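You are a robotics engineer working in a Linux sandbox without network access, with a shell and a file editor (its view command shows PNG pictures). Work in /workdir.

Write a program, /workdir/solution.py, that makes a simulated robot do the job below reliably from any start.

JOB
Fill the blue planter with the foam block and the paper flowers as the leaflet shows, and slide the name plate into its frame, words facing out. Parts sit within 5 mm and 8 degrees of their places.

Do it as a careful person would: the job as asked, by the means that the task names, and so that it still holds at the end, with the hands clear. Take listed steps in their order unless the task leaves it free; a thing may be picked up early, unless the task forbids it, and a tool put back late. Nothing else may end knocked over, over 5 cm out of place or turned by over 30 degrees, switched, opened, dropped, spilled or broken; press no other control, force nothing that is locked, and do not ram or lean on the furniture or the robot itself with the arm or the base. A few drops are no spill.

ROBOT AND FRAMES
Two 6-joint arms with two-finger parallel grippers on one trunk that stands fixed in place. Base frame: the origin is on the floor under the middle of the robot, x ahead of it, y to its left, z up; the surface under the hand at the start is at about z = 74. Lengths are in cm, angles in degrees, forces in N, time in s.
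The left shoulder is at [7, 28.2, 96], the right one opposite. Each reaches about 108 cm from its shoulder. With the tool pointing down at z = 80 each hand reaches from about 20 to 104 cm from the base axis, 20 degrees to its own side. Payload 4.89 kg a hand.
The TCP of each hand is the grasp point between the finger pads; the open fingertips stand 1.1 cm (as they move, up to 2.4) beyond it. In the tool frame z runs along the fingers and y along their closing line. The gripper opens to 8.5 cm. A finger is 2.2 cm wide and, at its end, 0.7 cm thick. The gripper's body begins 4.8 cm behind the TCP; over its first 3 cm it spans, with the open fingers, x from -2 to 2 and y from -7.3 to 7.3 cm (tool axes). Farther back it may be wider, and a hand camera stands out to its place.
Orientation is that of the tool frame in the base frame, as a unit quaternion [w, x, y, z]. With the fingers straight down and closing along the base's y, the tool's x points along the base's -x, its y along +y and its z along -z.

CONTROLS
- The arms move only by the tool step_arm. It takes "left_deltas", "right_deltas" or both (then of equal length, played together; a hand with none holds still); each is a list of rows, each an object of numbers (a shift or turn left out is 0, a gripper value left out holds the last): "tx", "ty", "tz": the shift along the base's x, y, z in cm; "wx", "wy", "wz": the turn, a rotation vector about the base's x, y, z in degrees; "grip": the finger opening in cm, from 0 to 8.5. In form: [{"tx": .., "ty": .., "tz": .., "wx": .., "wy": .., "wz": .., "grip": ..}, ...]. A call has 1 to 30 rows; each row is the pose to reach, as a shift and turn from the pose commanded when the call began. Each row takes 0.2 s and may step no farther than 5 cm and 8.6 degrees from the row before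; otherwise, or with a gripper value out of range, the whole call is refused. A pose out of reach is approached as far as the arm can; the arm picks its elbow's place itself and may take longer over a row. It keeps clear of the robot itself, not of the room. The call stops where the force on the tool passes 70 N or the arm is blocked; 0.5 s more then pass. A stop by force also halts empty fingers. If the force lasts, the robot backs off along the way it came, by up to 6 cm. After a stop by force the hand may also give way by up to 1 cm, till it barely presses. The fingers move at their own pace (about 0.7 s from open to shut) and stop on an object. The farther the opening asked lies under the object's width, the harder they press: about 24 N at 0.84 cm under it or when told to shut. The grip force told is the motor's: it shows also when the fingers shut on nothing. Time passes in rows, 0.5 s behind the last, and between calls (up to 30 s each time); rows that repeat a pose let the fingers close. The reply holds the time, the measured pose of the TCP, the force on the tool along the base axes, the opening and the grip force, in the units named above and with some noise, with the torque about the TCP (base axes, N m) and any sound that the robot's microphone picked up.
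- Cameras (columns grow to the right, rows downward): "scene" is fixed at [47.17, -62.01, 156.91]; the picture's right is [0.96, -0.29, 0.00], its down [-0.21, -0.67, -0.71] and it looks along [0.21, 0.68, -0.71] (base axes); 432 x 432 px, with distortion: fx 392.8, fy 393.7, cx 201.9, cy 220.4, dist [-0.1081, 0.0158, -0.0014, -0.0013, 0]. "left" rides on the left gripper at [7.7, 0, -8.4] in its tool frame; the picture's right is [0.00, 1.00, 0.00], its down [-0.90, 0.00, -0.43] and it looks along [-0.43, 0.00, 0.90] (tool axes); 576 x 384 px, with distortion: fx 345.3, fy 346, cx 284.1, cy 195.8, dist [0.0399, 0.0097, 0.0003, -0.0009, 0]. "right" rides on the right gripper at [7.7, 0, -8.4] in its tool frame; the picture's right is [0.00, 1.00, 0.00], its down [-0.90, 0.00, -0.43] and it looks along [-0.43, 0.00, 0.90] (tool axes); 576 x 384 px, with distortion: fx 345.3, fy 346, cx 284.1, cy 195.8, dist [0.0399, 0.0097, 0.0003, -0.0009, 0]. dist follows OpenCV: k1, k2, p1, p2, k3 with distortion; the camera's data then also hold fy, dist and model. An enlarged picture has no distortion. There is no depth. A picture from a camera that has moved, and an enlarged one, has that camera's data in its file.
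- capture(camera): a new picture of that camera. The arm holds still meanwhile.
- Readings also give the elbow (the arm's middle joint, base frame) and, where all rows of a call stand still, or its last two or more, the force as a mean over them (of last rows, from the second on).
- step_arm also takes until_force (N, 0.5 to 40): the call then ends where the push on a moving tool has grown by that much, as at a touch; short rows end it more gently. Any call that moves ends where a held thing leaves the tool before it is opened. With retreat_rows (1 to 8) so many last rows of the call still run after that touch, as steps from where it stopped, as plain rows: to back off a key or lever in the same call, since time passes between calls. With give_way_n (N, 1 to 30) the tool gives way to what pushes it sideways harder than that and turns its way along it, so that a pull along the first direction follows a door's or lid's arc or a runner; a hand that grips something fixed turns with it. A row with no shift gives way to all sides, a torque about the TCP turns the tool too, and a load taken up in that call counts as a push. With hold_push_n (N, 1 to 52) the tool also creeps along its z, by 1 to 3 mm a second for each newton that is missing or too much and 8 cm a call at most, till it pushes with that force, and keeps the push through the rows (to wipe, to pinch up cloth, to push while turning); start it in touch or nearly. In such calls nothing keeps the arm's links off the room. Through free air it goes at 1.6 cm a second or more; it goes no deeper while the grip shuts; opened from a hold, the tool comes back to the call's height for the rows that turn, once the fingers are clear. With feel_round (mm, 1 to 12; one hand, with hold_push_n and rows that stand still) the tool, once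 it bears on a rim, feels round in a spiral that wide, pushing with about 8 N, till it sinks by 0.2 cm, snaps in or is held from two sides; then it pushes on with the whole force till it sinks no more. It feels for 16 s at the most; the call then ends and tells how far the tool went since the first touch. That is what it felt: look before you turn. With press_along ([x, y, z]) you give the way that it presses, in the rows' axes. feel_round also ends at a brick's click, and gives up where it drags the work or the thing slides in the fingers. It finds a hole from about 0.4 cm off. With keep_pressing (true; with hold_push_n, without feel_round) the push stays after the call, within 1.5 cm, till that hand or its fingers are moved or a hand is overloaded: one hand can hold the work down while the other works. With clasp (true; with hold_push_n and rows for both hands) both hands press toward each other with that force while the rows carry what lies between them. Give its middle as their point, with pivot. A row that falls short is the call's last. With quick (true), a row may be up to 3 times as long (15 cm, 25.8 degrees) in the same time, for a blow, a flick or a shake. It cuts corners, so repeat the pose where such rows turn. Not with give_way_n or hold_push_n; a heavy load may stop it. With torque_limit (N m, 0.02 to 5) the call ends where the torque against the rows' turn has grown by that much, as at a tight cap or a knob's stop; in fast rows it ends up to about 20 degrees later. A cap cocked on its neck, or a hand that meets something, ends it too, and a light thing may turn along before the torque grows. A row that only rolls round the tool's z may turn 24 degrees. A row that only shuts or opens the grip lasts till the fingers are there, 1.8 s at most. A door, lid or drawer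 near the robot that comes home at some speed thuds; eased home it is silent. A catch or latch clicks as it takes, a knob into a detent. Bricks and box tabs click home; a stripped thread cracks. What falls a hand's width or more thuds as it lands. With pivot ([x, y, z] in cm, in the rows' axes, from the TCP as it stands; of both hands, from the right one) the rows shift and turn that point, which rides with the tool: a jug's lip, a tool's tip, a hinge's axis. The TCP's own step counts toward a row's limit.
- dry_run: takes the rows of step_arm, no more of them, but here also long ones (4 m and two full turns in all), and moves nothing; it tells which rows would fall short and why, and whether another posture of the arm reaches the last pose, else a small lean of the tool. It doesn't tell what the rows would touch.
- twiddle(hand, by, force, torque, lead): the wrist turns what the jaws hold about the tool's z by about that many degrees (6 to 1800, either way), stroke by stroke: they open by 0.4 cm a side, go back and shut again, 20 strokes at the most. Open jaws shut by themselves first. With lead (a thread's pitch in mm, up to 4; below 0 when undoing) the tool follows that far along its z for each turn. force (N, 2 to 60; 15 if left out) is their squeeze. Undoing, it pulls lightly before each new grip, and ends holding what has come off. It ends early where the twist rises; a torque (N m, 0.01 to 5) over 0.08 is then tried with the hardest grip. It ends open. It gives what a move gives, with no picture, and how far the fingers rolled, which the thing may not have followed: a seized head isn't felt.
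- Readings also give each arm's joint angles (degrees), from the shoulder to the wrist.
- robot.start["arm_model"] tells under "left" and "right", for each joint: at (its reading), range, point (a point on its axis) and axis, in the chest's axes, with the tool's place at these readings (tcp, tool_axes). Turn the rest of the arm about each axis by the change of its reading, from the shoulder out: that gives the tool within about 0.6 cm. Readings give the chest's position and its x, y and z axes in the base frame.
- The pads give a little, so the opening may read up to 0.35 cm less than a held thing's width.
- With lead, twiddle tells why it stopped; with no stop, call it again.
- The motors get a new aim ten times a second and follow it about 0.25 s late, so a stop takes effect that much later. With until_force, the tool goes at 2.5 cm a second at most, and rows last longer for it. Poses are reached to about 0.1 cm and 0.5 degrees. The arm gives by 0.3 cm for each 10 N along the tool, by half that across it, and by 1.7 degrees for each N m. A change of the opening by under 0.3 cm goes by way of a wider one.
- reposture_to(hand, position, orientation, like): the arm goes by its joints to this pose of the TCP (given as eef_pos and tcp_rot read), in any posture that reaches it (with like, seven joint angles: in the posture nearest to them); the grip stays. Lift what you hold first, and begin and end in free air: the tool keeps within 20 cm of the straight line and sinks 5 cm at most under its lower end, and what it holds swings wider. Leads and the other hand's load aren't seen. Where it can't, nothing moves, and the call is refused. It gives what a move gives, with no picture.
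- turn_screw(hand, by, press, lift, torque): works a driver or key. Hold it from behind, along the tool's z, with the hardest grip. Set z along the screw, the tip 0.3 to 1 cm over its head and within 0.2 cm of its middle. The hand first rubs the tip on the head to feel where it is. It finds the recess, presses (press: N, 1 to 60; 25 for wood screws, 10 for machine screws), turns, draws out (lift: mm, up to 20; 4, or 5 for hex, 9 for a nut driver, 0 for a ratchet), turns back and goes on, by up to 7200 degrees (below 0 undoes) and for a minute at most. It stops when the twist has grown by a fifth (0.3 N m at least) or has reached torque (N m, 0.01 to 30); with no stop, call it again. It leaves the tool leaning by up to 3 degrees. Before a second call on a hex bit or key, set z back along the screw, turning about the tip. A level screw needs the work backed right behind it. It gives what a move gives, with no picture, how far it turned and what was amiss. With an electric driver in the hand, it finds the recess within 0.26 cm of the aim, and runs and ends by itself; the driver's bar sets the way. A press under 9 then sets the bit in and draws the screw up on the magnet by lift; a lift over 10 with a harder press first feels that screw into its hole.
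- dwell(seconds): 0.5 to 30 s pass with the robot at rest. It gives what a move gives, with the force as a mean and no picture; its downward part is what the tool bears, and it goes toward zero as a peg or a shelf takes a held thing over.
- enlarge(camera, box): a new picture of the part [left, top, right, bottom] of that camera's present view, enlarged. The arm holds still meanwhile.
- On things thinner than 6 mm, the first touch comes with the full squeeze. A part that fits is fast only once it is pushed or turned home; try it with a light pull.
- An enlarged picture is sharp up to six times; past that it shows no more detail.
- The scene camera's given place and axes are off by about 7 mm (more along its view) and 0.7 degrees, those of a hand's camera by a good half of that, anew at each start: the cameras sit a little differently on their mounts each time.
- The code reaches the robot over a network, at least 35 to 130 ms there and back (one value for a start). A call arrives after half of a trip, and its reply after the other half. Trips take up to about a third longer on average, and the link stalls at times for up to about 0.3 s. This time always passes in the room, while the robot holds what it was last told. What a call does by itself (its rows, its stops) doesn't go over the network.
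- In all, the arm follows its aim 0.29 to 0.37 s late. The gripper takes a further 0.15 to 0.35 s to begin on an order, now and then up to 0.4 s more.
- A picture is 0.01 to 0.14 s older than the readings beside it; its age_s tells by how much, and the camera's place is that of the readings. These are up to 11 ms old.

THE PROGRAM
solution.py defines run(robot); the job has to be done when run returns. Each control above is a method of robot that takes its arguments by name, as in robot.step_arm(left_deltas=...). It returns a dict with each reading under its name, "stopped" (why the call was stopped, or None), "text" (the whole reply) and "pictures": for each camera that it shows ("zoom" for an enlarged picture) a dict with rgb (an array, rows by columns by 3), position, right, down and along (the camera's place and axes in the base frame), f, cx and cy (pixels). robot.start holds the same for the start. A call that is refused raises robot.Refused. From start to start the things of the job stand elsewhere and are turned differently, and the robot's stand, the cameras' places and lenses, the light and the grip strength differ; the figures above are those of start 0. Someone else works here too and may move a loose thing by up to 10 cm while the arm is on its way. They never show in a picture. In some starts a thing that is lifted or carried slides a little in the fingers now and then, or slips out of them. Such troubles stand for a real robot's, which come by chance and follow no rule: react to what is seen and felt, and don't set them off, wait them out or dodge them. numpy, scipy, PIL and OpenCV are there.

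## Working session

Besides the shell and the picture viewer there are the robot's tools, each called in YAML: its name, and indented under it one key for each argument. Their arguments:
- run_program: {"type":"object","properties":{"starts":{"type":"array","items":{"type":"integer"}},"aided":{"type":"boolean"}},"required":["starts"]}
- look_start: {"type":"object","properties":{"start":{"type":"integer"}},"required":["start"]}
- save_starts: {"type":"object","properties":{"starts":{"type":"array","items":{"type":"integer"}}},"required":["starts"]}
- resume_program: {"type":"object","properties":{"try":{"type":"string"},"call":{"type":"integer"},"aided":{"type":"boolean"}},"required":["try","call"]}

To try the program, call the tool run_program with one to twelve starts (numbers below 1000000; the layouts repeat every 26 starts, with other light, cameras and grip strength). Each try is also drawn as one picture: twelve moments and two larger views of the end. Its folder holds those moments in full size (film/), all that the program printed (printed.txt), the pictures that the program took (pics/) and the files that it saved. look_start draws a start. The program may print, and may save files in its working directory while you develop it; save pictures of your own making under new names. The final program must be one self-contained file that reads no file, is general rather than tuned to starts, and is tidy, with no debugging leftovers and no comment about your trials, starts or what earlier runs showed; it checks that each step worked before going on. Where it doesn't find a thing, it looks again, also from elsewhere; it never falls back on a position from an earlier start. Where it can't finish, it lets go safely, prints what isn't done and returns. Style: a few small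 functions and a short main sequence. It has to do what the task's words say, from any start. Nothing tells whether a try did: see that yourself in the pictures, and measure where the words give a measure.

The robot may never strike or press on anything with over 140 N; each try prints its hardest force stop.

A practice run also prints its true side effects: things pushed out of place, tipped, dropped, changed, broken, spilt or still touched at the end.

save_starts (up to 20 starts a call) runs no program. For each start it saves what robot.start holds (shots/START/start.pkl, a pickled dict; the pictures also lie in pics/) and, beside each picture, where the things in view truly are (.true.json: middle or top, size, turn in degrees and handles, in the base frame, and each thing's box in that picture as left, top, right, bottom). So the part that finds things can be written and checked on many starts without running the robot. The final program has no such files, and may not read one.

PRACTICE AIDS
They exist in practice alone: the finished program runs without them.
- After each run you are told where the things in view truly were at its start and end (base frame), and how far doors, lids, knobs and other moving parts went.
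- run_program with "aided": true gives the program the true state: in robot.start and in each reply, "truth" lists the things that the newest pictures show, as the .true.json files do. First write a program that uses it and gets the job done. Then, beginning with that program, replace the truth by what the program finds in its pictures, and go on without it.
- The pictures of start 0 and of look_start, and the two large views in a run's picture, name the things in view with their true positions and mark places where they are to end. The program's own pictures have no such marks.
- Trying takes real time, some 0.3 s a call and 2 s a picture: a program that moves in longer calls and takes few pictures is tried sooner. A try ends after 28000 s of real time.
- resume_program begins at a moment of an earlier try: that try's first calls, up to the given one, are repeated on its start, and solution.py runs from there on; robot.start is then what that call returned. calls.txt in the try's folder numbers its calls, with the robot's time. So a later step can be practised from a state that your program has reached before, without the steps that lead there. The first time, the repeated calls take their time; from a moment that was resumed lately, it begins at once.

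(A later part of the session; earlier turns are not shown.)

run_program:
  starts: [142,148,130,133,136,137,143,147,149,150,151,154]

```text
start 142: the program ran to its end; ended at 1207 s after 399 calls; force stops 0; side effects: none; picture: runs/018_start142/film.png
truly, at the start (base frame, cm): blue planter middle [76.9, -9.3, 76.3], turned -39.0 degrees; dry foam block middle [59.1, -6.7, 76.6], turned -86.0 degrees; red crepe tulip middle [59.7, 14.3, 75.2], turned 9.0 degrees; yellow crepe tulip middle [69.8, 11.3, 80.3], turned 4.0 degrees; purple crepe tulip middle [80.7, 15.4, 75.2], turned -13.0 degrees; orange crepe tulip middle [84.2, 22.9, 75.0], turned 8.0 degrees; white crepe daisy middle [59.2, -38.8, 75.2], turned -70.0 degrees; pink crepe daisy middle [86.4, -29.1, 75.2], turned -96.0 degrees; white crepe daisy middle [80.6, -37.1, 75.2], turned -57.0 degrees; name plate middle [56.8, -24.5, 76.9], turned -73.0 degrees; slotted block middle [56.8, -24.5, 74.9], turned -73.0 degrees; black shafted roller middle [75.8, -50.5, 80.8], turned -90.0 degrees; stem block middle [73.0, -28.5, 75.7], turned -96.0 degrees; brass bush middle [64.8, -51.0, 74.9], turned -90.0 degrees; silver shafted roller middle [75.8, -57.5, 80.4], turned -90.0 degrees; stem block middle [70.8, 17.0, 76.2], turned -90.0 degrees
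truly, at the end (base frame, cm): blue planter middle [77.3, -9.4, 76.3], turned -39.0 degrees; dry foam block middle [77.6, -9.1, 77.4], turned -38.0 degrees; red crepe tulip middle [72.1, -3.0, 85.8], turned 106.0 degrees; yellow crepe tulip middle [76.5, -6.5, 85.8], turned 89.0 degrees; purple crepe tulip middle [80.5, -9.6, 85.8], turned 135.0 degrees; orange crepe tulip middle [84.6, -13.0, 85.8], turned 127.0 degrees; white crepe daisy middle [72.6, -6.8, 80.3], turned 131.0 degrees; pink crepe daisy middle [76.8, -10.2, 80.4], turned 141.0 degrees; white crepe daisy middle [81.1, -13.5, 80.3], turned 175.0 degrees; name plate middle [75.4, -11.9, 77.6], turned -39.0 degrees; brass bush middle [64.8, -51.0, 74.9], turned -90.0 degrees; brass bush middle [64.8, -57.0, 74.9], turned -90.0 degrees; black thumb nut middle [61.8, -67.0, 74.8], turned -90.0 degrees; slotted block middle [56.8, -24.5, 74.9], turned -73.0 degrees
The planter is filled.

start 148: the program ran to its end; ended at 2647 s after 872 calls; force stops 0; side effects: none; picture: runs/018_start148/film.png
truly, at the start (base frame, cm): blue planter middle [75.4, 11.3, 76.3], turned -88.0 degrees; dry foam block middle [63.4, 6.8, 76.6], turned -95.0 degrees; red crepe tulip middle [61.9, 29.0, 75.2], turned 161.0 degrees; yellow crepe tulip middle [86.4, 11.2, 75.2], turned -158.0 degrees; purple crepe tulip middle [88.2, 35.8, 75.2], turned -179.0 degrees; orange crepe tulip middle [88.6, 14.3, 75.2], turned -170.0 degrees; white crepe daisy middle [65.0, -22.8, 75.2], turned 109.0 degrees; pink crepe daisy middle [89.6, -13.1, 75.2], turned -180.0 degrees; white crepe daisy middle [84.5, -0.7, 75.2], turned 72.0 degrees; name plate middle [68.1, -11.2, 76.9], turned -106.0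 degrees; slotted block middle [68.1, -11.2, 74.9], turned -106.0 degrees; stem block middle [83.0, -19.0, 75.7], turned -81.0 degrees; black shafted roller middle [80.8, -35.5, 80.8], turned -90.0 degrees; brass bush middle [69.8, -36.0, 74.9], turned -90.0 degrees; stem block middle [75.8, 32.0, 76.2], turned -90.0 degrees; silver shafted roller middle [80.8, -42.5, 80.4], turned -90.0 degrees
truly, at the end (base frame, cm): blue planter middle [75.6, 10.8, 76.3], turned -88.0 degrees; dry foam block middle [75.9, 10.7, 77.4], turned -88.0 degrees; red crepe tulip middle [77.1, 18.7, 85.8], turned 96.0 degrees; yellow crepe tulip middle [77.0, 13.6, 85.8], turned 58.0 degrees; purple crepe tulip middle [77.1, 8.0, 85.8], turned 96.0 degrees; orange crepe tulip middle [77.7, 2.5, 85.8], turned -150.0 degrees; white crepe daisy middle [74.5, 16.1, 80.3], turned 103.0 degrees; pink crepe daisy middle [74.6, 10.6, 80.3], turned 93.0 degrees; white crepe daisy middle [74.8, 5.3, 80.3], turned 56.0 degrees; name plate middle [72.3, 10.6, 77.6], turned -88.0 degrees; black thumb nut middle [66.8, -52.0, 74.8], turned -90.0 degrees; black thumb nut middle [66.8, -59.0, 74.8], turned -90.0 degrees; brass bush middle [69.8, -42.0, 74.9], turned -90.0 degrees
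Looking again, because the fingers did not get the pink daisy.
Looking again, because the fingers did not get the pink daisy.
Looking again, because the fingers did not get the pink daisy.
Looking again, because the fingers did not get the pink daisy.
Looking again, because the fingers did not get the pink daisy.
Looking again, because the fingers did not get the pink daisy.
Looking again, because the fingers did not get the pink daisy.
Looking again, because the fingers did not get the pink daisy.
Looking again, because the fingers did not get the pink daisy.
Looking again, because the fingers did not get the pink daisy.
The planter is filled.

start 130: the program ran to its end; ended at 1039 s after 354 calls; force stops 0; side effects: none; picture: runs/018_start130/film.png
truly, at the start (base frame, cm): blue planter middle [73.4, 3.5, 76.3], turned -90.0 degrees; dry foam block middle [63.9, 8.3, 76.6], turned -80.0 degrees; red crepe tulip middle [80.5, 35.8, 75.2], turned 11.0 degrees; yellow crepe tulip middle [84.9, 13.1, 75.2], turned -157.0 degrees; purple crepe tulip middle [86.7, 22.8, 75.2], turned -166.0 degrees; orange crepe tulip middle [54.2, 20.6, 75.2], turned -33.0 degrees; white crepe daisy middle [80.3, -32.9, 75.2], turned -125.0 degrees; pink crepe daisy middle [60.0, -27.0, 75.2], turned 25.0 degrees; white crepe daisy middle [85.5, -24.7, 75.2], turned 73.0 degrees; name plate middle [59.8, -18.5, 76.9], turned -90.0 degrees; slotted block middle [59.8, -18.5, 74.9], turned -90.0 degrees; stem block middle [74.8, -20.0, 75.7], turned -90.0 degrees; black shafted roller middle [75.8, -40.5, 80.8], turned -90.0 degrees; brass bush middle [64.8, -41.0, 74.9], turned -90.0 degrees; brass bush middle [64.8, -47.0, 74.9], turned -90.0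 degrees; silver shafted roller middle [75.8, -47.5, 80.4], turned -90.0 degrees
truly, at the end (base frame, cm): blue planter middle [73.6, 3.1, 76.3], turned -90.0 degrees; dry foam block middle [73.9, 3.0, 77.4], turned -89.0 degrees; red crepe tulip middle [75.1, 10.9, 85.8], turned 152.0 degrees; yellow crepe tulip middle [75.3, 5.9, 85.8], turned 48.0 degrees; white crepe daisy middle [72.6, 8.4, 80.3], turned 90.0 degrees; pink crepe daisy middle [72.6, 3.0, 80.3], turned 86.0 degrees; white crepe daisy middle [72.7, -2.4, 80.3], turned 118.0 degrees; name plate middle [70.3, 3.1, 77.6], turned -90.0 degrees; black thumb nut middle [61.8, -57.0, 74.8], turned -90.0 degrees; brass bush middle [64.8, -47.0, 74.9], turned -90.0 degrees; brass bush middle [64.8, -41.0, 74.9], turned -90.0 degrees; black thumb nut middle [61.8, -64.0, 74.8], turned -90.0 degrees
The planter is filled.

start 133: the program ran to its end; ended at 1836 s after 605 calls; force stops 0; side effects: none; picture: runs/018_start133/film.png
truly, at the start (base frame, cm): blue planter middle [73.4, -6.5, 76.3], turned -90.0 degrees; dry foam block middle [62.8, -7.0, 76.6], turned 96.0 degrees; red crepe tulip middle [89.8, 17.0, 75.4], turned -145.0 degrees; yellow crepe tulip middle [79.2, -13.4, 75.2], turned -15.0 degrees; purple crepe tulip middle [85.8, 16.2, 75.2], turned -12.0 degrees; orange crepe tulip middle [56.4, 14.0, 75.2], turned 155.0 degrees; white crepe daisy middle [90.0, -43.9, 75.2], turned 76.0 degrees; pink crepe daisy middle [85.7, -26.3, 75.2], turned -11.0 degrees; white crepe daisy middle [66.9, -43.7, 75.2], turned -121.0 degrees; name plate middle [57.8, -28.1, 76.9], turned -95.0 degrees; slotted block middle [57.8, -28.1, 74.9], turned -95.0 degrees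; stem block middle [70.8, 17.0, 76.2], turned -90.0 degrees; black shafted roller middle [75.8, -50.5, 80.8], turned -90.0 degrees; brass bush middle [64.8, -51.0, 74.9], turned -90.0 degrees; stem block middle [74.8, -30.0, 75.7], turned -90.0 degrees
truly, at the end (base frame, cm): blue planter middle [73.9, -7.2, 76.3], turned -90.0 degrees; dry foam block middle [74.3, -7.2, 77.4], turned -90.0 degrees; red crepe tulip middle [75.8, 0.7, 85.8], turned -22.0 degrees; yellow crepe tulip middle [75.6, -4.6, 85.8], turned 53.0 degrees; purple crepe tulip middle [75.8, -9.8, 85.8], turned 67.0 degrees; orange crepe tulip middle [75.6, -15.1, 85.8], turned 80.0 degrees; white crepe daisy middle [73.0, -12.6, 80.3], turned 93.0 degrees; pink crepe daisy middle [73.0, -7.2, 80.3], turned 92.0 degrees; white crepe daisy middle [73.0, -1.8, 80.3], turned 90.0 degrees; name plate middle [70.6, -7.1, 77.6], turned -90.0 degrees; brass bush middle [64.8, -51.0, 74.9], turned -90.0 degrees; brass bush middle [64.8, -57.0, 74.9], turned -90.0 degrees; slotted block middle [57.8, -28.1, 74.9], turned -95.0 degrees; black thumb nut middle [61.8, -67.0, 74.8], turned -90.0 degrees
Looking again, because the fingers did not get the red tulip.
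Looking again, because the fingers did not get the red tulip.
Looking again, because the fingers did not get the red tulip.
Looking again, because the fingers did not get the red tulip.
The planter is filled.

start 136: the program ran to its end; ended at 1261 s after 429 calls; force stops 0; side effects: none; picture: runs/018_start136/film.png
truly, at the start (base frame, cm): blue planter middle [69.6, -8.0, 76.3], turned 102.0 degrees; dry foam block middle [53.9, -16.2, 76.6], turned -82.0 degrees; red crepe tulip middle [84.9, 11.7, 75.2], turned -172.0 degrees; yellow crepe tulip middle [60.4, 19.0, 75.0], turned -29.0 degrees; purple crepe tulip middle [58.4, 1.0, 75.2], turned 8.0 degrees; orange crepe tulip middle [79.2, 8.2, 75.2], turned -165.0 degrees; white crepe daisy middle [86.0, -40.4, 75.2], turned -76.0 degrees; pink crepe daisy middle [66.0, -44.0, 75.2], turned -143.0 degrees; white crepe daisy middle [84.8, -20.9, 75.2], turned 71.0 degrees; name plate middle [59.8, -33.5, 76.9], turned -90.0 degrees; slotted block middle [59.8, -33.5, 74.9], turned -90.0 degrees; stem block middle [70.8, 12.0, 76.2], turned -90.0 degrees; stem block middle [74.8, -35.0, 75.7], turned -90.0 degrees; brass bush middle [64.8, -56.0, 74.9], turned -90.0 degrees; black shafted roller middle [75.8, -55.5, 80.8], turned -90.0 degrees; brass bush middle [64.8, -62.0, 74.9], turned -90.0 degrees
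truly, at the end (base frame, cm): blue planter middle [69.4, -8.4, 76.3], turned -77.0 degrees; dry foam block middle [69.7, -8.3, 77.4], turned -77.0 degrees; red crepe tulip middle [69.3, -0.1, 85.8], turned 90.0 degrees; yellow crepe tulip middle [70.6, -5.4, 85.8], turned -109.0 degrees; purple crepe tulip middle [71.5, -10.5, 85.8], turned -98.0 degrees; orange crepe tulip middle [72.8, -15.9, 85.8], turned -41.0 degrees; white crepe daisy middle [69.7, -13.9, 80.3], turned 103.0 degrees; pink crepe daisy middle [68.4, -8.7, 80.3], turned 112.0 degrees; white crepe daisy middle [67.2, -3.4, 80.3], turned 104.0 degrees; name plate middle [66.2, -9.2, 77.6], turned -78.0 degrees; slotted block middle [59.9, -33.5, 74.9], turned -89.0 degrees; brass bush middle [64.8, -56.0, 74.9], turned -90.0 degrees; brass bush middle [64.8, -62.0, 74.9], turned -90.0 degrees
Looking again, because the yellow tulip slipped out of the fingers.
The planter is filled.

start 137: the program ran to its end; ended at 1298 s after 454 calls; force stops 0; side effects: none; picture: runs/018_start137/film.png
truly, at the start (base frame, cm): blue planter middle [73.2, -1.4, 76.3], turned -88.0 degrees; dry foam block middle [61.8, 1.2, 76.6], turned -77.0 degrees; red crepe tulip middle [62.2, 17.1, 75.2], turned -141.0 degrees; yellow crepe tulip middle [66.0, 26.9, 75.2], turned -156.0 degrees; purple crepe tulip middle [86.6, 11.4, 75.2], turned 125.0 degrees; orange crepe tulip middle [85.7, -4.4, 75.2], turned 7.0 degrees; white crepe daisy middle [91.5, -20.6, 75.2], turned -149.0 degrees; pink crepe daisy middle [62.3, -32.2, 75.2], turned -60.0 degrees; white crepe daisy middle [97.4, -29.1, 75.2], turned -75.0 degrees; name plate middle [63.1, -19.8, 76.9], turned -111.0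 degrees; stem block middle [76.8, 24.2, 76.2], turned -84.0 degrees; slotted block middle [63.1, -19.8, 74.9], turned -111.0 degrees; stem block middle [79.8, -25.0, 75.7], turned -90.0 degrees; brass bush middle [69.8, -46.0, 74.9], turned -90.0 degrees; black shafted roller middle [80.8, -45.5, 80.8], turned -90.0 degrees
truly, at the end (base frame, cm): blue planter middle [73.4, -1.8, 76.3], turned -88.0 degrees; dry foam block middle [73.8, -1.7, 77.4], turned -88.0 degrees; red crepe tulip middle [75.0, 6.6, 85.8], turned 98.0 degrees; yellow crepe tulip middle [75.2, 1.2, 85.8], turned 78.0 degrees; purple crepe tulip middle [75.3, -4.2, 85.8], turned 87.0 degrees; orange crepe tulip middle [75.4, -10.0, 85.8], turned 136.0 degrees; white crepe daisy middle [72.3, 3.6, 80.3], turned 93.0 degrees; pink crepe daisy middle [72.6, -1.8, 80.3], turned 98.0 degrees; white crepe daisy middle [72.7, -7.2, 80.4], turned 72.0 degrees; name plate middle [70.2, -1.8, 77.6], turned -88.0 degrees; brass bush middle [69.8, -46.0, 74.9], turned -90.0 degrees; brass bush middle [69.8, -52.0, 74.9], turned -90.0 degrees; black thumb nut middle [66.8, -62.0, 74.8], turned -90.0 degrees
Looking again, because the foam does not go in.
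The planter is filled.

start 143: the program ran to its end; ended at 764 s after 268 calls; force stops 0; side effects: planter block a was pushed out of place; picture: runs/018_start143/film.png
truly, at the start (base frame, cm): blue planter middle [70.2, -7.0, 76.3], turned -74.0 degrees; dry foam block middle [56.6, -5.0, 76.6], turned 90.0 degrees; red crepe tulip middle [65.0, 5.3, 80.5], turned -144.0 degrees; yellow crepe tulip middle [82.4, -0.3, 75.2], turned 7.0 degrees; purple crepe tulip middle [78.1, 2.9, 75.2], turned -179.0 degrees; orange crepe tulip middle [82.5, 10.6, 75.2], turned -172.0 degrees; white crepe daisy middle [82.9, -16.3, 75.2], turned -15.0 degrees; pink crepe daisy middle [65.0, -42.6, 75.2], turned -170.0 degrees; white crepe daisy middle [95.1, -30.0, 75.2], turned -51.0 degrees; name plate middle [55.7, -24.3, 76.9], turned -101.0 degrees; slotted block middle [55.7, -24.3, 74.9], turned -101.0 degrees; stem block middle [70.3, 16.6, 76.2], turned -90.0 degrees; stem block middle [74.8, -30.0, 75.7], turned -90.0 degrees; black shafted roller middle [75.8, -50.5, 80.8], turned -90.0 degrees; brass bush middle [64.8, -51.0, 74.9], turned -90.0 degrees; brass bush middle [64.8, -57.0, 74.9], turned -90.0 degrees
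truly, at the end (base frame, cm): blue planter middle [70.4, -7.2, 76.3], turned -73.0 degrees; dry foam block middle [70.9, -7.1, 77.4], turned -73.0 degrees; red crepe tulip middle [69.9, 0.8, 85.8], turned -108.0 degrees; yellow crepe tulip middle [71.3, -3.9, 85.8], turned 119.0 degrees; purple crepe tulip middle [72.7, -9.4, 85.8], turned 159.0 degrees; orange crepe tulip middle [74.6, -14.7, 85.8], turned 37.0 degrees; white crepe daisy middle [82.9, -16.3, 75.2], turned -15.0 degrees; pink crepe daisy middle [65.0, -42.6, 75.2], turned -170.0 degrees; white crepe daisy middle [95.1, -30.0, 75.2], turned -51.0 degrees; name plate middle [67.3, -8.0, 77.6], turned -74.0 degrees; brass bush middle [64.8, -51.0, 74.9], turned -90.0 degrees; brass bush middle [64.8, -57.0, 74.9], turned -90.0 degrees; slotted block middle [55.7, -24.3, 74.9], turned -101.0 degrees; black thumb nut middle [61.8, -67.0, 74.8], turned -90.0 degrees
Looking again, because there is no free way for the left arm.
Looking again, because there is no free way for the left arm.
Looking again, because there is no free way for the left arm.
Looking again, because there is no free way for the left arm.
Looking again, because there is no free way for the left arm.
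Looking again, because there is no free way for the left arm.
Looking again, because there is no free way for the left arm.
Looking again, because there is no free way for the left arm.
Looking again, because there is no free way for the left arm.
Looking again, because there is no free way for the left arm.
Looking again, because there is no free way for the left arm.
Looking again, because there is no free way for the left arm.
Not done: white daisy, pink daisy, white daisy.

start 147: the program ran to its end; ended at 1477 s after 504 calls; force stops 0; side effects: none; picture: runs/018_start147/film.png
truly, at the start (base frame, cm): blue planter middle [73.4, -6.5, 76.3], turned -90.0 degrees; dry foam block middle [62.3, -1.6, 76.6], turned -73.0 degrees; red crepe tulip middle [68.9, 3.7, 80.5], turned 64.0 degrees; yellow crepe tulip middle [53.2, 19.3, 75.2], turned -173.0 degrees; purple crepe tulip middle [82.1, 25.4, 75.0], turned 40.0 degrees; orange crepe tulip middle [80.7, 15.1, 75.2], turned 2.0 degrees; white crepe daisy middle [85.1, 3.4, 75.2], turned -94.0 degrees; pink crepe daisy middle [85.2, -17.7, 75.2], turned -165.0 degrees; white crepe daisy middle [64.6, -39.8, 75.2], turned 59.0 degrees; name plate middle [59.8, -28.5, 76.9], turned -90.0 degrees; slotted block middle [59.8, -28.5, 74.9], turned -90.0 degrees; stem block middle [70.8, 17.0, 76.2], turned -90.0 degrees; stem block middle [74.8, -30.0, 75.7], turned -90.0 degrees; black shafted roller middle [75.8, -50.5, 80.8], turned -90.0 degrees; brass bush middle [64.8, -51.0, 74.9], turned -90.0 degrees
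truly, at the end (base frame, cm): blue planter middle [73.7, -6.7, 76.3], turned -90.0 degrees; dry foam block middle [74.1, -6.6, 77.4], turned -90.0 degrees; red crepe tulip middle [75.3, 1.3, 85.8], turned 76.0 degrees; yellow crepe tulip middle [75.4, -4.1, 85.8], turned -127.0 degrees; purple crepe tulip middle [75.2, -9.3, 85.8], turned 66.0 degrees; orange crepe tulip middle [75.2, -14.8, 85.8], turned 102.0 degrees; white crepe daisy middle [72.8, -1.2, 80.3], turned 78.0 degrees; pink crepe daisy middle [72.8, -6.6, 80.3], turned 164.0 degrees; white crepe daisy middle [72.8, -12.0, 80.3], turned 64.0 degrees; name plate middle [70.4, -6.7, 77.6], turned -90.0 degrees; brass bush middle [64.8, -51.0, 74.9], turned -90.0 degrees; brass bush middle [64.8, -57.0, 74.9], turned -90.0 degrees; slotted block middle [59.8, -28.5, 74.9], turned -90.0 degrees; black thumb nut middle [61.8, -67.0, 74.8], turned -90.0 degrees
Looking again, because the pink daisy slipped out of the fingers.
Looking again, because the pink daisy slipped out of the fingers.
The planter is filled.

start 149: the program ran to its end; ended at 2637 s after 865 calls; force stops 0; side effects: none; picture: runs/018_start149/film.png
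truly, at the start (base frame, cm): blue planter middle [83.8, -11.9, 76.3], turned 82.0 degrees; dry foam block middle [65.3, -11.5, 76.6], turned -88.0 degrees; red crepe tulip middle [90.2, -1.5, 75.2], turned 178.0 degrees; yellow crepe tulip middle [82.8, -19.0, 83.8], turned -124.0 degrees; purple crepe tulip middle [64.1, 12.6, 75.2], turned -157.0 degrees; orange crepe tulip middle [57.1, -13.5, 75.2], turned -19.0 degrees; white crepe daisy middle [83.7, -47.4, 75.2], turned -170.0 degrees; pink crepe daisy middle [73.6, -21.5, 75.2], turned -74.0 degrees; white crepe daisy middle [63.4, -47.1, 75.2], turned 156.0 degrees; name plate middle [63.0, -32.7, 76.9], turned -114.0 degrees; brass bush middle [69.8, -56.0, 74.9], turned -90.0 degrees; slotted block middle [63.0, -32.7, 74.9], turned -114.0 degrees; black shafted roller middle [80.8, -55.5, 80.8], turned -90.0 degrees; brass bush middle [69.8, -62.0, 74.9], turned -90.0 degrees; silver shafted roller middle [80.8, -62.5, 80.4], turned -90.0 degrees; stem block middle [79.8, -35.0, 75.7], turned -90.0 degrees
truly, at the end (base frame, cm): blue planter middle [83.1, -12.0, 76.3], turned -98.0 degrees; dry foam block middle [83.6, -12.1, 77.4], turned -98.0 degrees; red crepe tulip middle [86.1, -4.0, 85.8], turned -140.0 degrees; yellow crepe tulip middle [85.4, -9.4, 85.8], turned -143.0 degrees; purple crepe tulip middle [84.4, -14.7, 85.8], turned 62.0 degrees; orange crepe tulip middle [83.7, -20.5, 85.8], turned 37.0 degrees; white crepe daisy middle [81.6, -17.2, 80.3], turned 79.0 degrees; pink crepe daisy middle [71.6, -22.5, 77.4], turned -35.0 degrees; white crepe daisy middle [83.0, -6.5, 80.3], turned 79.0 degrees; name plate middle [79.9, -11.5, 77.6], turned -98.0 degrees; slotted block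 middle [63.0, -32.7, 74.9], turned -114.0 degrees; brass bush middle [69.8, -56.0, 74.9], turned -90.0 degrees
Looking again, because the orange tulip slipped out of the fingers.
Looking again, because the pink daisy slipped out of the fingers.
Looking again, because a pink daisy is not to be seen.
Looking again, because a pink daisy is not to be seen.
Looking again, because a pink daisy is not to be seen.
Looking again, because a pink daisy is not to be seen.
Looking again, because a pink daisy is not to be seen.
Looking again, because a pink daisy is not to be seen.
Looking again, because a pink daisy is not to be seen.
Looking again, because a pink daisy is not to be seen.
Looking again, because a pink daisy is not to be seen.
Looking again, because a pink daisy is not to be seen.
Not done: pink daisy.

start 150: the program ran to its end; ended at 1965 s after 656 calls; force stops 0; side effects: none; picture: runs/018_start150/film.png
truly, at the start (base frame, cm): blue planter middle [65.7, -6.1, 76.3], turned -91.0 degrees; dry foam block middle [56.2, -4.0, 76.6], turned -97.0 degrees; red crepe tulip middle [78.9, -4.5, 75.2], turned -151.0 degrees; yellow crepe tulip middle [78.7, 5.9, 75.2], turned 28.0 degrees; purple crepe tulip middle [49.9, 8.4, 75.2], turned -19.0 degrees; orange crepe tulip middle [71.1, 0.6, 78.8], turned -1.0 degrees; white crepe daisy middle [67.2, -43.2, 75.2], turned -138.0 degrees; pink crepe daisy middle [81.0, -28.7, 75.2], turned 163.0 degrees; white crepe daisy middle [80.3, -18.5, 75.2], turned -110.0 degrees; name plate middle [53.7, -32.4, 76.9], turned -100.0 degrees; slotted block middle [53.7, -32.4, 74.9], turned -100.0 degrees; stem block middle [63.7, 17.5, 76.2], turned -99.0 degrees; stem block middle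 [69.8, -30.0, 75.7], turned -90.0 degrees; brass bush middle [59.8, -51.0, 74.9], turned -90.0 degrees; black shafted roller middle [70.8, -50.5, 80.8], turned -90.0 degrees; brass bush middle [59.8, -57.0, 74.9], turned -90.0 degrees
truly, at the end (base frame, cm): blue planter middle [65.8, -6.5, 76.3], turned -91.0 degrees; dry foam block middle [66.2, -6.6, 77.4], turned -91.0 degrees; red crepe tulip middle [67.7, 1.5, 85.8], turned 86.0 degrees; yellow crepe tulip middle [67.5, -3.7, 85.8], turned 90.0 degrees; purple crepe tulip middle [67.7, -9.2, 85.8], turned 117.0 degrees; orange crepe tulip middle [67.5, -14.9, 85.8], turned 133.0 degrees; white crepe daisy middle [64.9, -11.9, 80.3], turned 54.0 degrees; pink crepe daisy middle [65.0, -6.6, 80.3], turned -120.0 degrees; white crepe daisy middle [65.0, -1.2, 80.3], turned 131.0 degrees; name plate middle [62.6, -6.5, 77.6], turned -91.0 degrees; brass bush middle [59.8, -51.0, 74.9], turned -90.0 degrees; slotted block middle [53.8, -32.5, 74.9], turned -100.0 degrees; brass bush middle [59.8, -57.0, 74.9], turned -90.0 degrees; black thumb nut middle [56.8, -67.0, 74.8], turned -90.0 degrees; black shafted roller middle [70.8, -50.5, 80.8], turned -90.0 degrees; silver shafted roller middle [70.8, -57.5, 80.4], turned -90.0 degrees
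Looking again, because the purple tulip slipped out of the fingers.
Looking again, because a step that was done seems to be undone.
Looking again, because the pink daisy slipped out of the fingers.
Looking again, because a step that was done seems to be undone.
The planter is filled.

start 151: the program ran to its end; ended at 1124 s after 377 calls; force stops 0; side effects: none; picture: runs/018_start151/film.png
truly, at the start (base frame, cm): blue planter middle [83.2, 4.6, 76.3], turned -76.0 degrees; dry foam block middle [63.2, 8.5, 76.6], turned 94.0 degrees; red crepe tulip middle [78.0, 2.5, 75.2], turned 11.0 degrees; yellow crepe tulip middle [87.9, -4.6, 79.4], turned 68.0 degrees; purple crepe tulip middle [68.8, 34.9, 75.0], turned -47.0 degrees; orange crepe tulip middle [89.4, 28.1, 75.2], turned 176.0 degrees; white crepe daisy middle [101.5, -27.0, 75.2], turned -102.0 degrees; pink crepe daisy middle [65.2, -28.6, 75.2], turned -135.0 degrees; white crepe daisy middle [90.8, -20.7, 75.2], turned -33.0 degrees; name plate middle [63.9, -12.9, 76.9], turned -85.0 degrees; stem block middle [75.8, 27.0, 76.2], turned -90.0 degrees; slotted block middle [63.9, -12.9, 74.9], turned -85.0 degrees
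truly, at the end (base frame, cm): blue planter middle [83.5, 4.4, 76.3], turned -76.0 degrees; dry foam block middle [83.9, 4.4, 77.4], turned -76.0 degrees; red crepe tulip middle [83.0, 12.7, 85.8], turned -128.0 degrees; yellow crepe tulip middle [84.4, 7.4, 85.8], turned -149.0 degrees; purple crepe tulip middle [85.8, 2.3, 85.8], turned 68.0 degrees; orange crepe tulip middle [87.0, -3.0, 85.8], turned 99.0 degrees; white crepe daisy middle [81.4, 9.3, 80.3], turned 137.0 degrees; pink crepe daisy middle [82.6, 4.1, 80.3], turned 102.0 degrees; white crepe daisy middle [83.9, -1.2, 80.3], turned 102.0 degrees; name plate middle [80.3, 3.6, 77.6], turned -76.0 degrees; black thumb nut middle [66.8, -57.0, 74.8], turned -90.0 degrees; brass bush middle [69.8, -47.0, 74.9], turned -90.0 degrees
The planter is filled.

start 154: the program ran to its end; ended at 1204 s after 410 calls; force stops 0; side effects: none; picture: runs/018_start154/film.png
truly, at the start (base frame, cm): blue planter middle [65.9, -6.5, 76.3], turned -90.0 degrees; dry foam block middle [54.4, -3.8, 76.6], turned -96.0 degrees; red crepe tulip middle [79.6, -12.9, 75.2], turned 171.0 degrees; yellow crepe tulip middle [60.1, 7.1, 77.8], turned 53.0 degrees; purple crepe tulip middle [81.1, 13.2, 75.2], turned -32.0 degrees; orange crepe tulip middle [85.8, -7.3, 75.2], turned 157.0 degrees; white crepe daisy middle [89.1, -33.6, 75.2], turned 123.0 degrees; pink crepe daisy middle [89.3, -42.2, 75.2], turned 0.0 degrees; white crepe daisy middle [57.8, -44.1, 75.2], turned 139.0 degrees; name plate middle [53.1, -31.8, 76.9], turned -107.0 degrees; black shafted roller middle [70.8, -50.5, 80.8], turned -90.0 degrees; silver shafted roller middle [70.8, -57.5, 80.4], turned -90.0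 degrees; brass bush middle [59.8, -51.0, 74.9], turned -90.0 degrees; brass bush middle [59.8, -57.0, 74.9], turned -90.0 degrees; roller block middle [70.8, -54.0, 75.3], turned -90.0 degrees; black thumb nut middle [56.8, -67.0, 74.8], turned -90.0 degrees
truly, at the end (base frame, cm): blue planter middle [66.2, -6.8, 76.3], turned -90.0 degrees; dry foam block middle [66.6, -6.8, 77.4], turned -90.0 degrees; red crepe tulip middle [67.7, 1.5, 85.8], turned 53.0 degrees; yellow crepe tulip middle [67.7, -4.2, 85.8], turned -3.0 degrees; purple crepe tulip middle [67.9, -9.5, 85.8], turned 84.0 degrees; orange crepe tulip middle [68.1, -14.9, 85.8], turned -128.0 degrees; white crepe daisy middle [65.3, -12.3, 80.3], turned 91.0 degrees; pink crepe daisy middle [65.3, -6.9, 80.3], turned 101.0 degrees; white crepe daisy middle [65.3, -1.4, 80.3], turned -93.0 degrees; name plate middle [62.9, -6.8, 77.6], turned -90.0 degrees; brass bush middle [59.8, -51.0, 74.9], turned -90.0 degrees; slotted block middle [53.1, -31.9, 74.9], turned -107.0 degrees; brass bush middle [59.8, -57.0, 74.9], turned -90.0 degrees; black thumb nut middle [56.8, -67.0, 74.8], turned -90.0 degrees; black shafted roller middle [70.8, -50.5, 80.8], turned -90.0 degrees; silver shafted roller middle [70.8, -57.5, 80.4], turned -90.0 degrees
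Looking again, because the white daisy slipped out of the fingers.
The planter is filled.
```

```bash
cd /workdir; cat runs/018_start143/log.txt | cut -c1-220 | tail -60
```

```text
[121] measure planter 94 moved [0.13 0.11 0.   0.   0.   0.17] at [70.63 -6.98 78.58]
[125] measure foam 42 moved [ 0.1   0.03 -0.02 -0.05 -0.02 -0.15] at [70.69 -7.07 79.96]
[125] pick red tulip left 0.3 tool z [-0.06 -0.3  -0.95] grasp [1.88 0.   5.43] [-0.91  0.   -0.41]
[129] measure red tulip 58 moved [ 0.   -0.04  0.44 -0.18  0.   -0.  ] at [54.54  7.94 74.32]
[133] gap 0.63 [-0.05 -0.02 -0.  ]
[140] measure foam 24 moved [-0.04 -0.07 -0.   -0.   -0.   -0.02] at [70.61 -7.06 79.96]
[140] measure red tulip 57 moved [ 0.24 -0.04  0.05  0.24 -1.19  0.  ] at [62.09  1.54 81.37]
[143] ease True 13 [-0.02  0.06 -0.01] [-0.5, -0.1, -1.3]
[150] measure red tulip 25 moved [-0.   -0.   -0.01 -1.19  0.69 -0.  ] at [69.57  1.08 76.74]
[150] pick yellow tulip right 1.6 tool z [-0.2   0.29 -0.94] grasp [2.15 0.   5.55] [-0.91  0.   -0.41]
[155] measure yellow tulip 55 moved [ 0.   -0.06 -0.01 -0.    0.   -0.  ] at [81.47  8.7  74.26]
[159] gap 0.6 [0.07 0.   0.02]
[166] measure foam 30 moved [-0.03  0.03  0.03  0.    0.    0.01] at [70.63 -7.02 79.99]
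[166] measure yellow tulip 53 moved [ 0.13 -0.05  0.02 -0.21 -0.75  0.  ] at [63.65 -4.86 81.34]
[169] ease True 13 [ 0.02 -0.04 -0.09] [-0.1, -0.1, -0.4]
[177] measure yellow tulip 33 moved [ 0.    0.   -0.03  1.12 -0.17 -0.  ] at [71.11 -4.06 76.75]
[177] pick purple tulip left 1.63 tool z [-0.08 -0.52 -0.85] grasp [1.86 0.   5.71] [-0.79  0.   -0.62]
[182] measure purple tulip 54 moved [ 0.    0.03  0.05 -0.13  0.   -0.  ] at [76.82 -6.01 74.28]
[186] gap 0.61 [-0.01 -0.06 -0.04]
[194] measure foam 22 moved [ 0.09 -0.01 -0.   -0.    0.   -0.  ] at [70.65 -7.11 79.98]
[194] measure purple tulip 59 moved [ 0.21 -0.02  0.06  0.3  -0.9   0.  ] at [ 66.3  -11.05  83.04]
[197] ease True 13 [0.1  0.   0.01] [-1.0, 0.8, 0.4]
[204] measure purple tulip 34 moved [-0.   -0.   -0.05 -0.25  1.22  0.  ] at [72.66 -9.33 76.73]
[204] pick orange tulip left 1.4 tool z [ 0.15 -0.4  -0.91] grasp [1.89 0.   5.59] [-0.86  0.   -0.52]
[209] measure orange tulip 51 moved [ 0.    0.04 -0.01  0.08 -0.   -0.  ] at [85.66  2.25 74.27]
[213] gap 0.64 [ 0.04 -0.   -0.04]
[220] measure foam 14 moved [-0.01  0.08  0.02 -0.    0.    0.12] at [70.72 -7.07 80.  ]
[220] measure orange tulip 53 moved [ 0.96 -0.03 -0.23  0.52 -9.49 -0.24] at [ 66.37 -15.31  82.03]
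[223] ease True 13 [ 0.09 -0.03 -0.03] [-1.0, 0.1, 0.2]
[230] measure orange tulip 30 moved [ 0.   -0.   -0.05 -1.64 -0.63 -0.  ] at [ 74.26 -14.47  76.75]
[230] pick white daisy right -1.07 tool z [ 0.1   0.09 -0.99] grasp [1.69 0.   4.14] [-0.91  0.   -0.41]
[231] TROUBLE there is no free way for the left arm
[235] TROUBLE there is no free way for the left arm
[238] TROUBLE there is no free way for the left arm
[241] TROUBLE there is no free way for the left arm
[244] TROUBLE there is no free way for the left arm
[247] TROUBLE there is no free way for the left arm
[250] TROUBLE there is no free way for the left arm
[253]   robot: None ['left hand out of reach, approached as far as the arm can: row 4 (row 4: joint 3 at its end (1 is at the shoulder); short by 0.6 cm and 0.0 degrees)']
[253] TROUBLE there is no free way for the left arm
[254]   robot: None ['left hand out of reach, approached as far as the arm can: row 2 (row 2: joint 3 at its end (1 is at the shoulder); short by 0.6 cm and 0.0 degrees)']
[255]   robot: None ['left hand out of reach, approached as far as the arm can: row 2 (row 2: joint 3 at its end (1 is at the shoulder); short by 0.6 cm and 0.0 degrees)']
[256]   robot: None ['left hand out of reach, approached as far as the arm can: row 2 (row 2: joint 3 at its end (1 is at the shoulder); short by 0.6 cm and 0.0 degrees)']
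[256] TROUBLE there is no free way for the left arm
[257]   robot: None ['left hand out of reach, approached as far as the arm can: row 2 (row 2: joint 3 at its end (1 is at the shoulder); short by 0.5 cm and 0.0 degrees)']
[258]   robot: None ['left hand out of reach, approached as far as the arm can: row 2 (row 2: joint 3 at its end (1 is at the shoulder); short by 0.5 cm and 0.0 degrees)']
[259]   robot: None ['left hand out of reach, approached as far as the arm can: row 2 (row 2: joint 3 at its end (1 is at the shoulder); short by 0.6 cm and 0.0 degrees)']
[259] TROUBLE there is no free way for the left arm
[260]   robot: None ['left hand out of reach, approached as far as the arm can: row 2 (row 2: joint 3 at its end (1 is at the shoulder); short by 0.6 cm and 0.0 degrees)']
[261]   robot: None ['left hand out of reach, approached as far as the arm can: row 2 (row 2: joint 3 at its end (1 is at the shoulder); short by 0.5 cm and 0.0 degrees)']
[262]   robot: None ['left hand out of reach, approached as far as the arm can: row 2 (row 2: joint 3 at its end (1 is at the shoulder); short by 0.6 cm and 0.0 degrees)']
[262] TROUBLE there is no free way for the left arm
[263]   robot: None ['left hand out of reach, approached as far as the arm can: row 2 (row 2: joint 3 at its end (1 is at the shoulder); short by 0.5 cm and 0.0 degrees)']
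[264]   robot: None ['left hand out of reach, approached as far as the arm can: row 2 (row 2: joint 3 at its end (1 is at the shoulder); short by 0.6 cm and 0.0 degrees)']
[265]   robot: None ['left hand out of reach, approached as far as the arm can: row 2 (row 2: joint 3 at its end (1 is at the shoulder); short by 0.6 cm and 0.0 degrees)']
[265] TROUBLE there is no free way for the left arm
[266]   robot: None ['left hand out of reach, approached as far as the arm can: row 2 (row 2: joint 3 at its end (1 is at the shoulder); short by 0.6 cm and 0.0 degrees)']
[267]   robot: None ['left hand out of reach, approached as far as the arm can: row 2 (row 2: joint 3 at its end (1 is at the shoulder); short by 0.6 cm and 0.0 degrees)']
[268]   robot: None ['left hand out of reach, approached as far as the arm can: row 2 (row 2: joint 3 at its end (1 is at the shoulder); short by 0.6 cm and 0.0 degrees)']
[268] cpu 90 robot time 764.1
```

View /workdir/runs/018_start143/film.png

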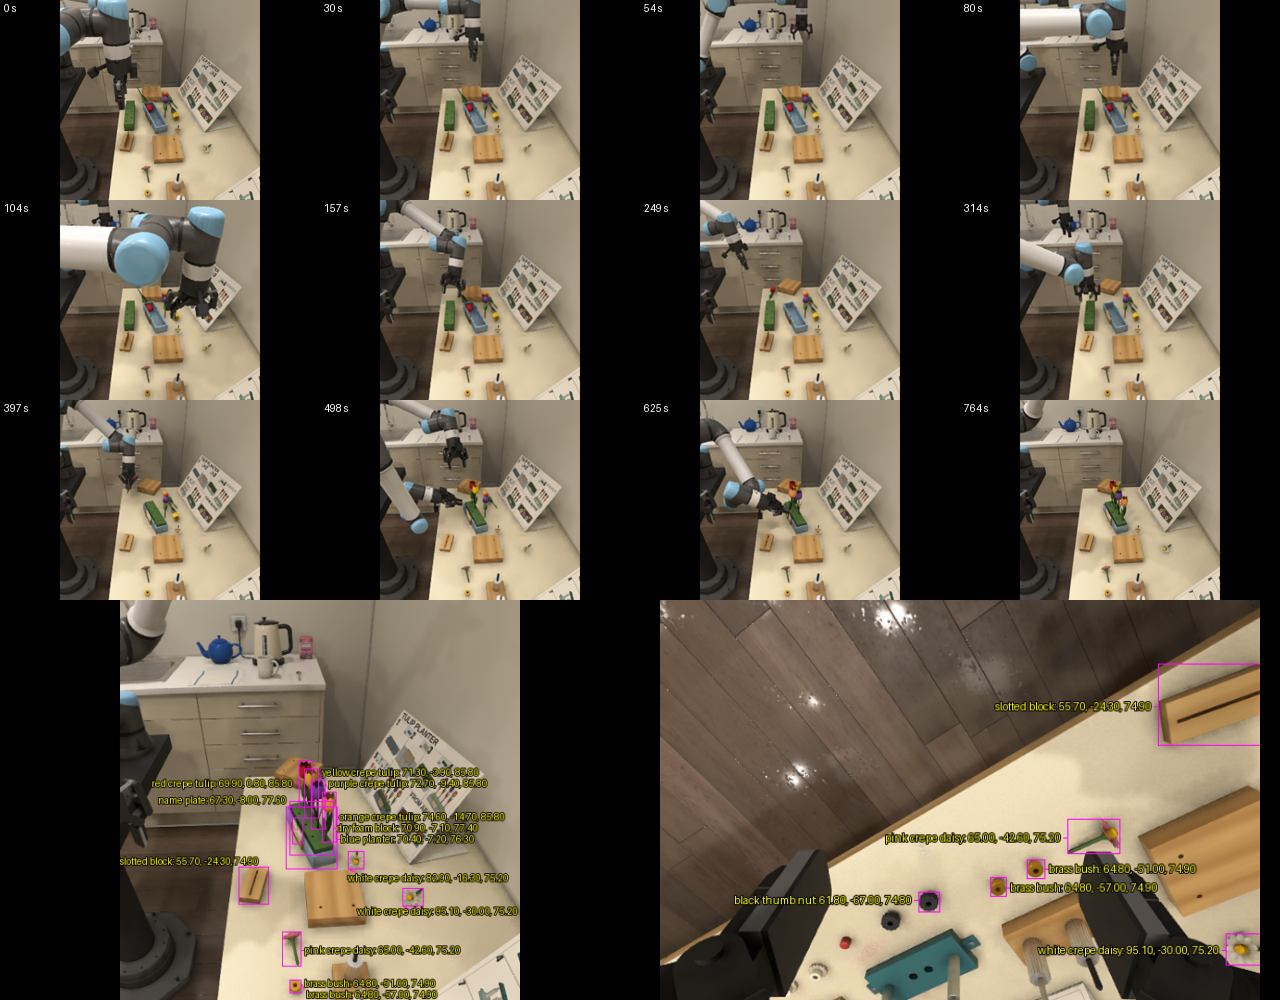

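```bash
cd /workdir; cat runs/018_start143/log.txt | cut -c1-250 | head -32; cat dev/calls.py; python3 dev/calls.py runs/018_start143 52 70 | cut -c1-220;  python3 dev/calls.py runs/018_start143 224 240 | cut -c1-220
```

```text
[41] best planter 810
[41] measure red tulip 14 moved [-0.02 -0.01 -8.43 -2.22  4.5   0.03] at [69.44  1.31 68.42]
[41] measure yellow tulip 6 moved [-0.02  0.07 -1.53  3.61 -0.45 -0.05] at [70.96 -3.94 75.32]
[41] measure purple tulip 0 moved [0. 0. 0. 0. 0. 0.] at [72.43 -9.07 76.85]
[41] measure orange tulip 0 moved [0. 0. 0. 0. 0. 0.] at [ 73.93 -14.26  76.85]
[41] measure white daisy 0 moved [0. 0. 0. 0. 0. 0.] at [67.67 -2.02 76.85]
[41] measure pink daisy 0 moved [0. 0. 0. 0. 0. 0.] at [69.18 -7.2  76.85]
[41] measure white daisy 0 moved [0. 0. 0. 0. 0. 0.] at [ 70.68 -12.39  76.85]
[41] best foam block 78
[56] calibrated [82, 82] 0.011 [56.49 -5.01 79.18]
[56] best planter 1251
[56] measure red tulip 12 moved [-0.03 -0.01 -8.47 -2.25  4.48  0.03] at [69.45  1.31 68.31]
[56] measure yellow tulip 13 moved [  0.12   0.25  -3.85  -0.25 -10.58  -0.48] at [70.88 -4.17 72.93]
[56] measure purple tulip 0 moved [ 0. -0.  0.  0.  0. -0.] at [72.44 -9.08 76.78]
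[56] measure orange tulip 0 moved [ 0.  0.  0.  0.  0. -0.] at [ 73.94 -14.27  76.78]
[56] measure white daisy 0 moved [ 0.  0.  0.  0.  0. -0.] at [67.68 -2.03 76.78]
[56] measure pink daisy 0 moved [ 0.  0.  0.  0.  0. -0.] at [69.19 -7.21 76.78]
[56] measure white daisy 20 moved [-0.86 -0.32  1.27 -9.92 17.45  1.42] at [ 71.43 -11.85  78.06]
[56] best foam block 162
[56] scene 73.98 planter [70.43 -6.85 78.58] -73.8 foam [56.49 -5.01 79.18] []
[56] loose red tulip [64.9  5.2 80.5] yellow tulip [82.3 -0.2 75.2] purple tulip [77.9  2.8 75.2] orange tulip [82.4 10.6 75.2] white daisy [ 94.9 -30.1  75.3] pink daisy [ 64.9 -42.5  75.3] white daisy [ 82.7 -16.4  75.3]
[56] undone ['name plate', 'foam block', 'red tulip', 'yellow tulip', 'purple tulip', 'orange tulip', 'white daisy', 'pink daisy', 'white daisy']
[56] pick red tulip left -0.61 tool z [-0.44  0.37 -0.82] grasp [1.85 0.   4.98] [-1.    0.   -0.09]
[59] measure red tulip 55 moved [ 0.    0.01 -0.04  0.21 -0.    0.  ] at [60.76 12.04 84.79]
[63] gap 0.59 [ 0.02  0.   -0.1 ]
[76] measure plate 96 moved [ 0.2   0.21 -0.05  0.    0.   -1.9 ] at [ 55.68 -24.23  79.03]
[76] pick plate right 1.83 tool z [ 0.  0. -1.] grasp [0.   0.   1.08] [ 0.  0. -1.]
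[84] gap 0.3 [0.02 0.05 0.07]
[89] measure planter 125 moved [-0.06 -0.01  0.    0.    0.    0.14] at [70.41 -6.79 78.58]
[90] measure plate 81 moved [ 0.12 -0.   -0.07 -0.    0.08 -0.  ] at [64.09 -8.86 86.79]
[93]   robot: stopped in row 26 (right hand): the force on the tool changed by as much as was asked; the commanded pose now lies on the row's line, as far along as the tool got ["stopped in row 26 (right hand): the force on the tool changed by as muc
[93] ease False 26 [0.09 0.06 0.22] [-0.7, -0.4, 0.9]
import pickle,sys,numpy as np
C=pickle.load(open(sys.argv[1]+'/calls.pkl','rb')); a,b=int(sys.argv[2]),int(sys.argv[3])
for i,(n,k,r) in list(enumerate(C,1))[(a-1 if a>0 else a):(b if b else None)]:
    if n!='step_arm': print(i,n,k); continue
    h='left' if 'left_deltas' in k else 'right'; R=k[h+'_deltas']
    print(i,h,len(R),[round(v,2) for v in R[-1].values()],{a:b for a,b in k.items() if 'deltas' not in a} or '','->',r[h+'_eef_pos'],'gap',r[h+'_finger_gap'],'F',r[h+'_wrist_force'],(r['stopped'] or '')[:40],*([r[h+'_joint angles'],r[h+'_tcp_rot']] if len(sys.argv)>4 else []))
52 left 16 [5.62, 10.54, -4.71, -35.89, 17.74, 6.4]  -> [58.0, -2.49, 89.46] gap 8.53 F [-0.2, -0.5, -1.1] 
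53 capture {'camera': 'left'}
54 left 16 [-3.12, 2.99, 2.6, -5.34, -29.39, -58.23]  -> [54.88, 0.52, 92.0] gap 8.53 F [0.6, -0.4, 0.1] 
55 left 15 [-2.54, 2.44, 2.12, 3.62, -22.06, -47.75]  -> [52.36, 2.94, 94.24] gap 8.53 F [-0.9, -0.3, 0.0] 
56 capture {'camera': 'left'}
57 left 2 [1.98]  -> [52.36, 2.94, 94.24] gap 1.99 F [-0.3, 0.4, 0.2] 
58 left 14 [14.95, 1.75, -3.65, 37.97, 32.62, -5.0]  -> [67.26, 4.62, 90.57] gap 1.99 F [-0.1, 0.5, -1.1] 
59 enlarge {'camera': 'left', 'box': [32, 44, 542, 384]}
60 left 2 [-0.01, 0.06, 0.01, 0.08, -0.06, 0.18]  -> [67.24, 4.74, 90.57] gap 1.99 F [-0.2, -0.5, -0.5] 
61 left 16 [-3.06, 2.61, -5.73, 0.0, -0.0, -0.0] {'until_force': 4} -> [64.17, 7.45, 84.87] gap 1.97 F [0.6, 0.0, -0.2] 
62 left 6 [-0.43, 0.35, -0.83, 0.0, 0.0, 0.0] {'until_force': 4} -> [63.78, 7.74, 83.92] gap 2.0 F [0.3, 0.3, -0.2] 
63 left 2 [0.0]  -> [63.79, 7.74, 83.91] gap 0.59 F [-0.4, 0.8, -0.1] 
64 left 15 [0.0, 0.0, 8.0, 0.0, 0.0, 0.0]  -> [63.8, 7.81, 91.86] gap 0.59 F [-0.5, -0.4, -1.2] 
65 left 19 [-4.46, 2.34, -3.76, 14.01, -33.02, 65.02]  -> [59.3, 10.09, 88.24] gap 0.59 F [0.0, -2.1, 0.4] 
66 left 19 [-3.99, 2.09, -3.38, -2.26, -18.15, 63.69]  -> [55.29, 12.2, 84.76] gap 0.59 F [-0.5, 0.9, -0.3] 
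67 left 15 [0.01, -0.0, -6.98, 0.0, -0.0, -0.0] {'until_force': 4} -> [55.4, 12.16, 77.89] gap 0.56 F [-0.4, -1.2, 2.1] 
68 left 7 [-0.02, 0.01, -1.01, 0.0, -0.0, -0.0] {'until_force': 4} -> [55.41, 12.23, 76.92] gap 0.56 F [0.4, -1.0, 2.5] 
69 left 2 [1.98]  -> [55.39, 12.25, 76.83] gap 2.01 F [0.3, -0.7, -0.3] 
70 left 15 [-0.02, -0.14, 8.0, 0.0, 0.0, 0.0]  -> [55.31, 12.04, 84.82] gap 2.01 F [-0.2, 1.1, 0.6] 
224 left 2 [1.98]  -> [72.5, -14.8, 82.66] gap 2.0 F [-0.2, 0.2, 0.4] 
225 left 15 [-7.38, -0.91, 2.94, 0.0, 0.0, 0.0]  -> [65.02, -15.58, 85.65] gap 2.0 F [-1.0, 0.5, 0.0] 
226 right 30 [-34.93, -20.57, 7.93, -42.4, 14.78, -100.44]  -> [40.08, -47.91, 108.01] gap 8.51 F [-0.5, 0.1, 0.6] 
227 right 24 [15.4, 44.58, -3.67, -17.94, -19.44, 34.66]  -> [55.47, -3.45, 104.23] gap 8.51 F [0.7, 0.1, 0.2] 
228 enlarge {'camera': 'right', 'box': [153, 105, 413, 279]}
229 right 25 [5.3, -15.55, 0.11, 12.6, 4.59, 48.81]  -> [60.74, -18.91, 104.41] gap 8.51 F [0.7, -0.3, 0.2] 
230 enlarge {'camera': 'right', 'box': [110, 80, 438, 298]}
231 right 19 [-20.73, -29.05, 3.58, -5.07, 26.16, -80.17]  -> [39.9, -48.01, 108.1] gap 8.51 F [0.5, 0.1, -0.1] 
232 left 8 [0.0, 0.0, 3.0, 0.0, 0.0, 0.0] {'until_force': 8} -> [65.03, -15.57, 88.64] gap 2.0 F [0.7, 0.5, 1.1] 
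233 left 8 [0.0, 0.0, 3.0, 0.0, 0.0, 0.0] {'until_force': 8} -> [65.02, -15.66, 91.54] gap 2.0 F [0.9, 0.5, 0.0] 
234 left 8 [0.0, 0.0, 3.0, 0.0, 0.0, 0.0] {'until_force': 8} -> [65.05, -15.65, 94.6] gap 2.0 F [-0.1, -0.3, 0.5] 
235 left 2 [8.5]  -> [65.05, -15.65, 94.59] gap 8.55 F [0.3, -0.8, -0.7] 
236 left 8 [0.0, 0.0, 3.0, 0.0, 0.0, 0.0] {'until_force': 8} -> [65.04, -15.65, 97.58] gap 8.55 F [0.0, 0.5, -0.3] 
237 left 8 [0.0, 0.0, 3.0, 0.0, 0.0, 0.0] {'until_force': 8} -> [65.04, -15.65, 100.63] gap 8.55 F [0.3, 0.2, 0.1] 
238 left 8 [0.0, 0.0, 3.0, 0.0, 0.0, 0.0] {'until_force': 8} -> [65.01, -15.65, 103.71] gap 8.55 F [-0.2, 0.3, 0.8] 
239 left 8 [0.0, 0.0, 3.0, 0.0, 0.0, 0.0] {'until_force': 8} -> [65.03, -15.74, 106.64] gap 8.55 F [0.7, -0.7, -0.2] 
240 left 8 [0.0, 0.0, 3.0, 0.0, 0.0, 0.0] {'until_force': 8} -> [65.16, -15.64, 109.57] gap 8.55 F [0.8, 0.4, -0.3] 
```

```bash
cd /workdir; ls runs/018_start143/film runs/018_start143; sed -n 50,100p runs/018_start143/calls.txt | cut -c1-100 | tr '\n' ';' | cut -c1-2500; python3 - <<'P'
import cv2,glob,numpy as np
fs=sorted(glob.glob('/workdir/runs/018_start143/film/*'))
ims=[cv2.resize(cv2.imread(f)[110:330,60:300],None,fx=2.4,fy=2.4,interpolation=cv2.INTER_CUBIC) for f in fs[3:9]]
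cv2.imwrite('/workdir/tmp/a.png',np.vstack([np.hstack(ims[:3]),np.hstack(ims[3:])]))
P
```

```text
runs/018_start143:
calls.pkl
calls.txt
film
film.png
log.txt
pics
printed.txt
solution.py
start.pkl

runs/018_start143/film:
00_0s.png
01_30s.png
02_54s.png
03_80s.png
04_104s.png
05_157s.png
06_249s.png
07_314s.png
08_397s.png
09_498s.png
10_625s.png
11_764s.png
50 152.2 s step_arm;51 152.3 s capture;52 156.7 s step_arm;53 156.7 s capture;54 161.0 s step_arm;55 164.7 s step_arm;56 164.7 s capture;57 189.1 s step_arm;58 192.6 s step_arm;59 192.7 s enlarge;60 193.8 s step_arm;61 197.7 s step_arm;62 199.6 s step_arm;63 201.1 s step_arm;64 204.8 s step_arm;65 209.2 s step_arm;66 213.7 s step_arm;67 217.4 s step_arm;68 219.4 s step_arm;69 221.1 s step_arm;70 224.8 s step_arm;71 230.7 s step_arm;72 230.8 s enlarge;73 235.9 s step_arm;74 240.8 s step_arm;75 242.7 s step_arm;76 242.8 s enlarge;77 249.0 s step_arm;78 253.5 s step_arm;79 255.1 s step_arm;80 259.6 s step_arm;81 260.7 s step_arm;82 264.4 s step_arm;83 266.2 s step_arm;84 267.9 s step_arm;85 271.6 s step_arm;86 274.5 s step_arm;87 281.4 s step_arm;88 281.4 s capture;89 281.5 s enlarge;90 281.8 s enlarge;91 284.5 s step_arm;92 286.4 s step_arm;93 292.2 s step_arm;94 293.9 s step_arm;95 297.6 s step_arm;96 297.6 s enlarge;97 297.7 s capture;98 300.5 s step_arm;99 300.6 s enlarge;100 309.5 s step_arm;
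```

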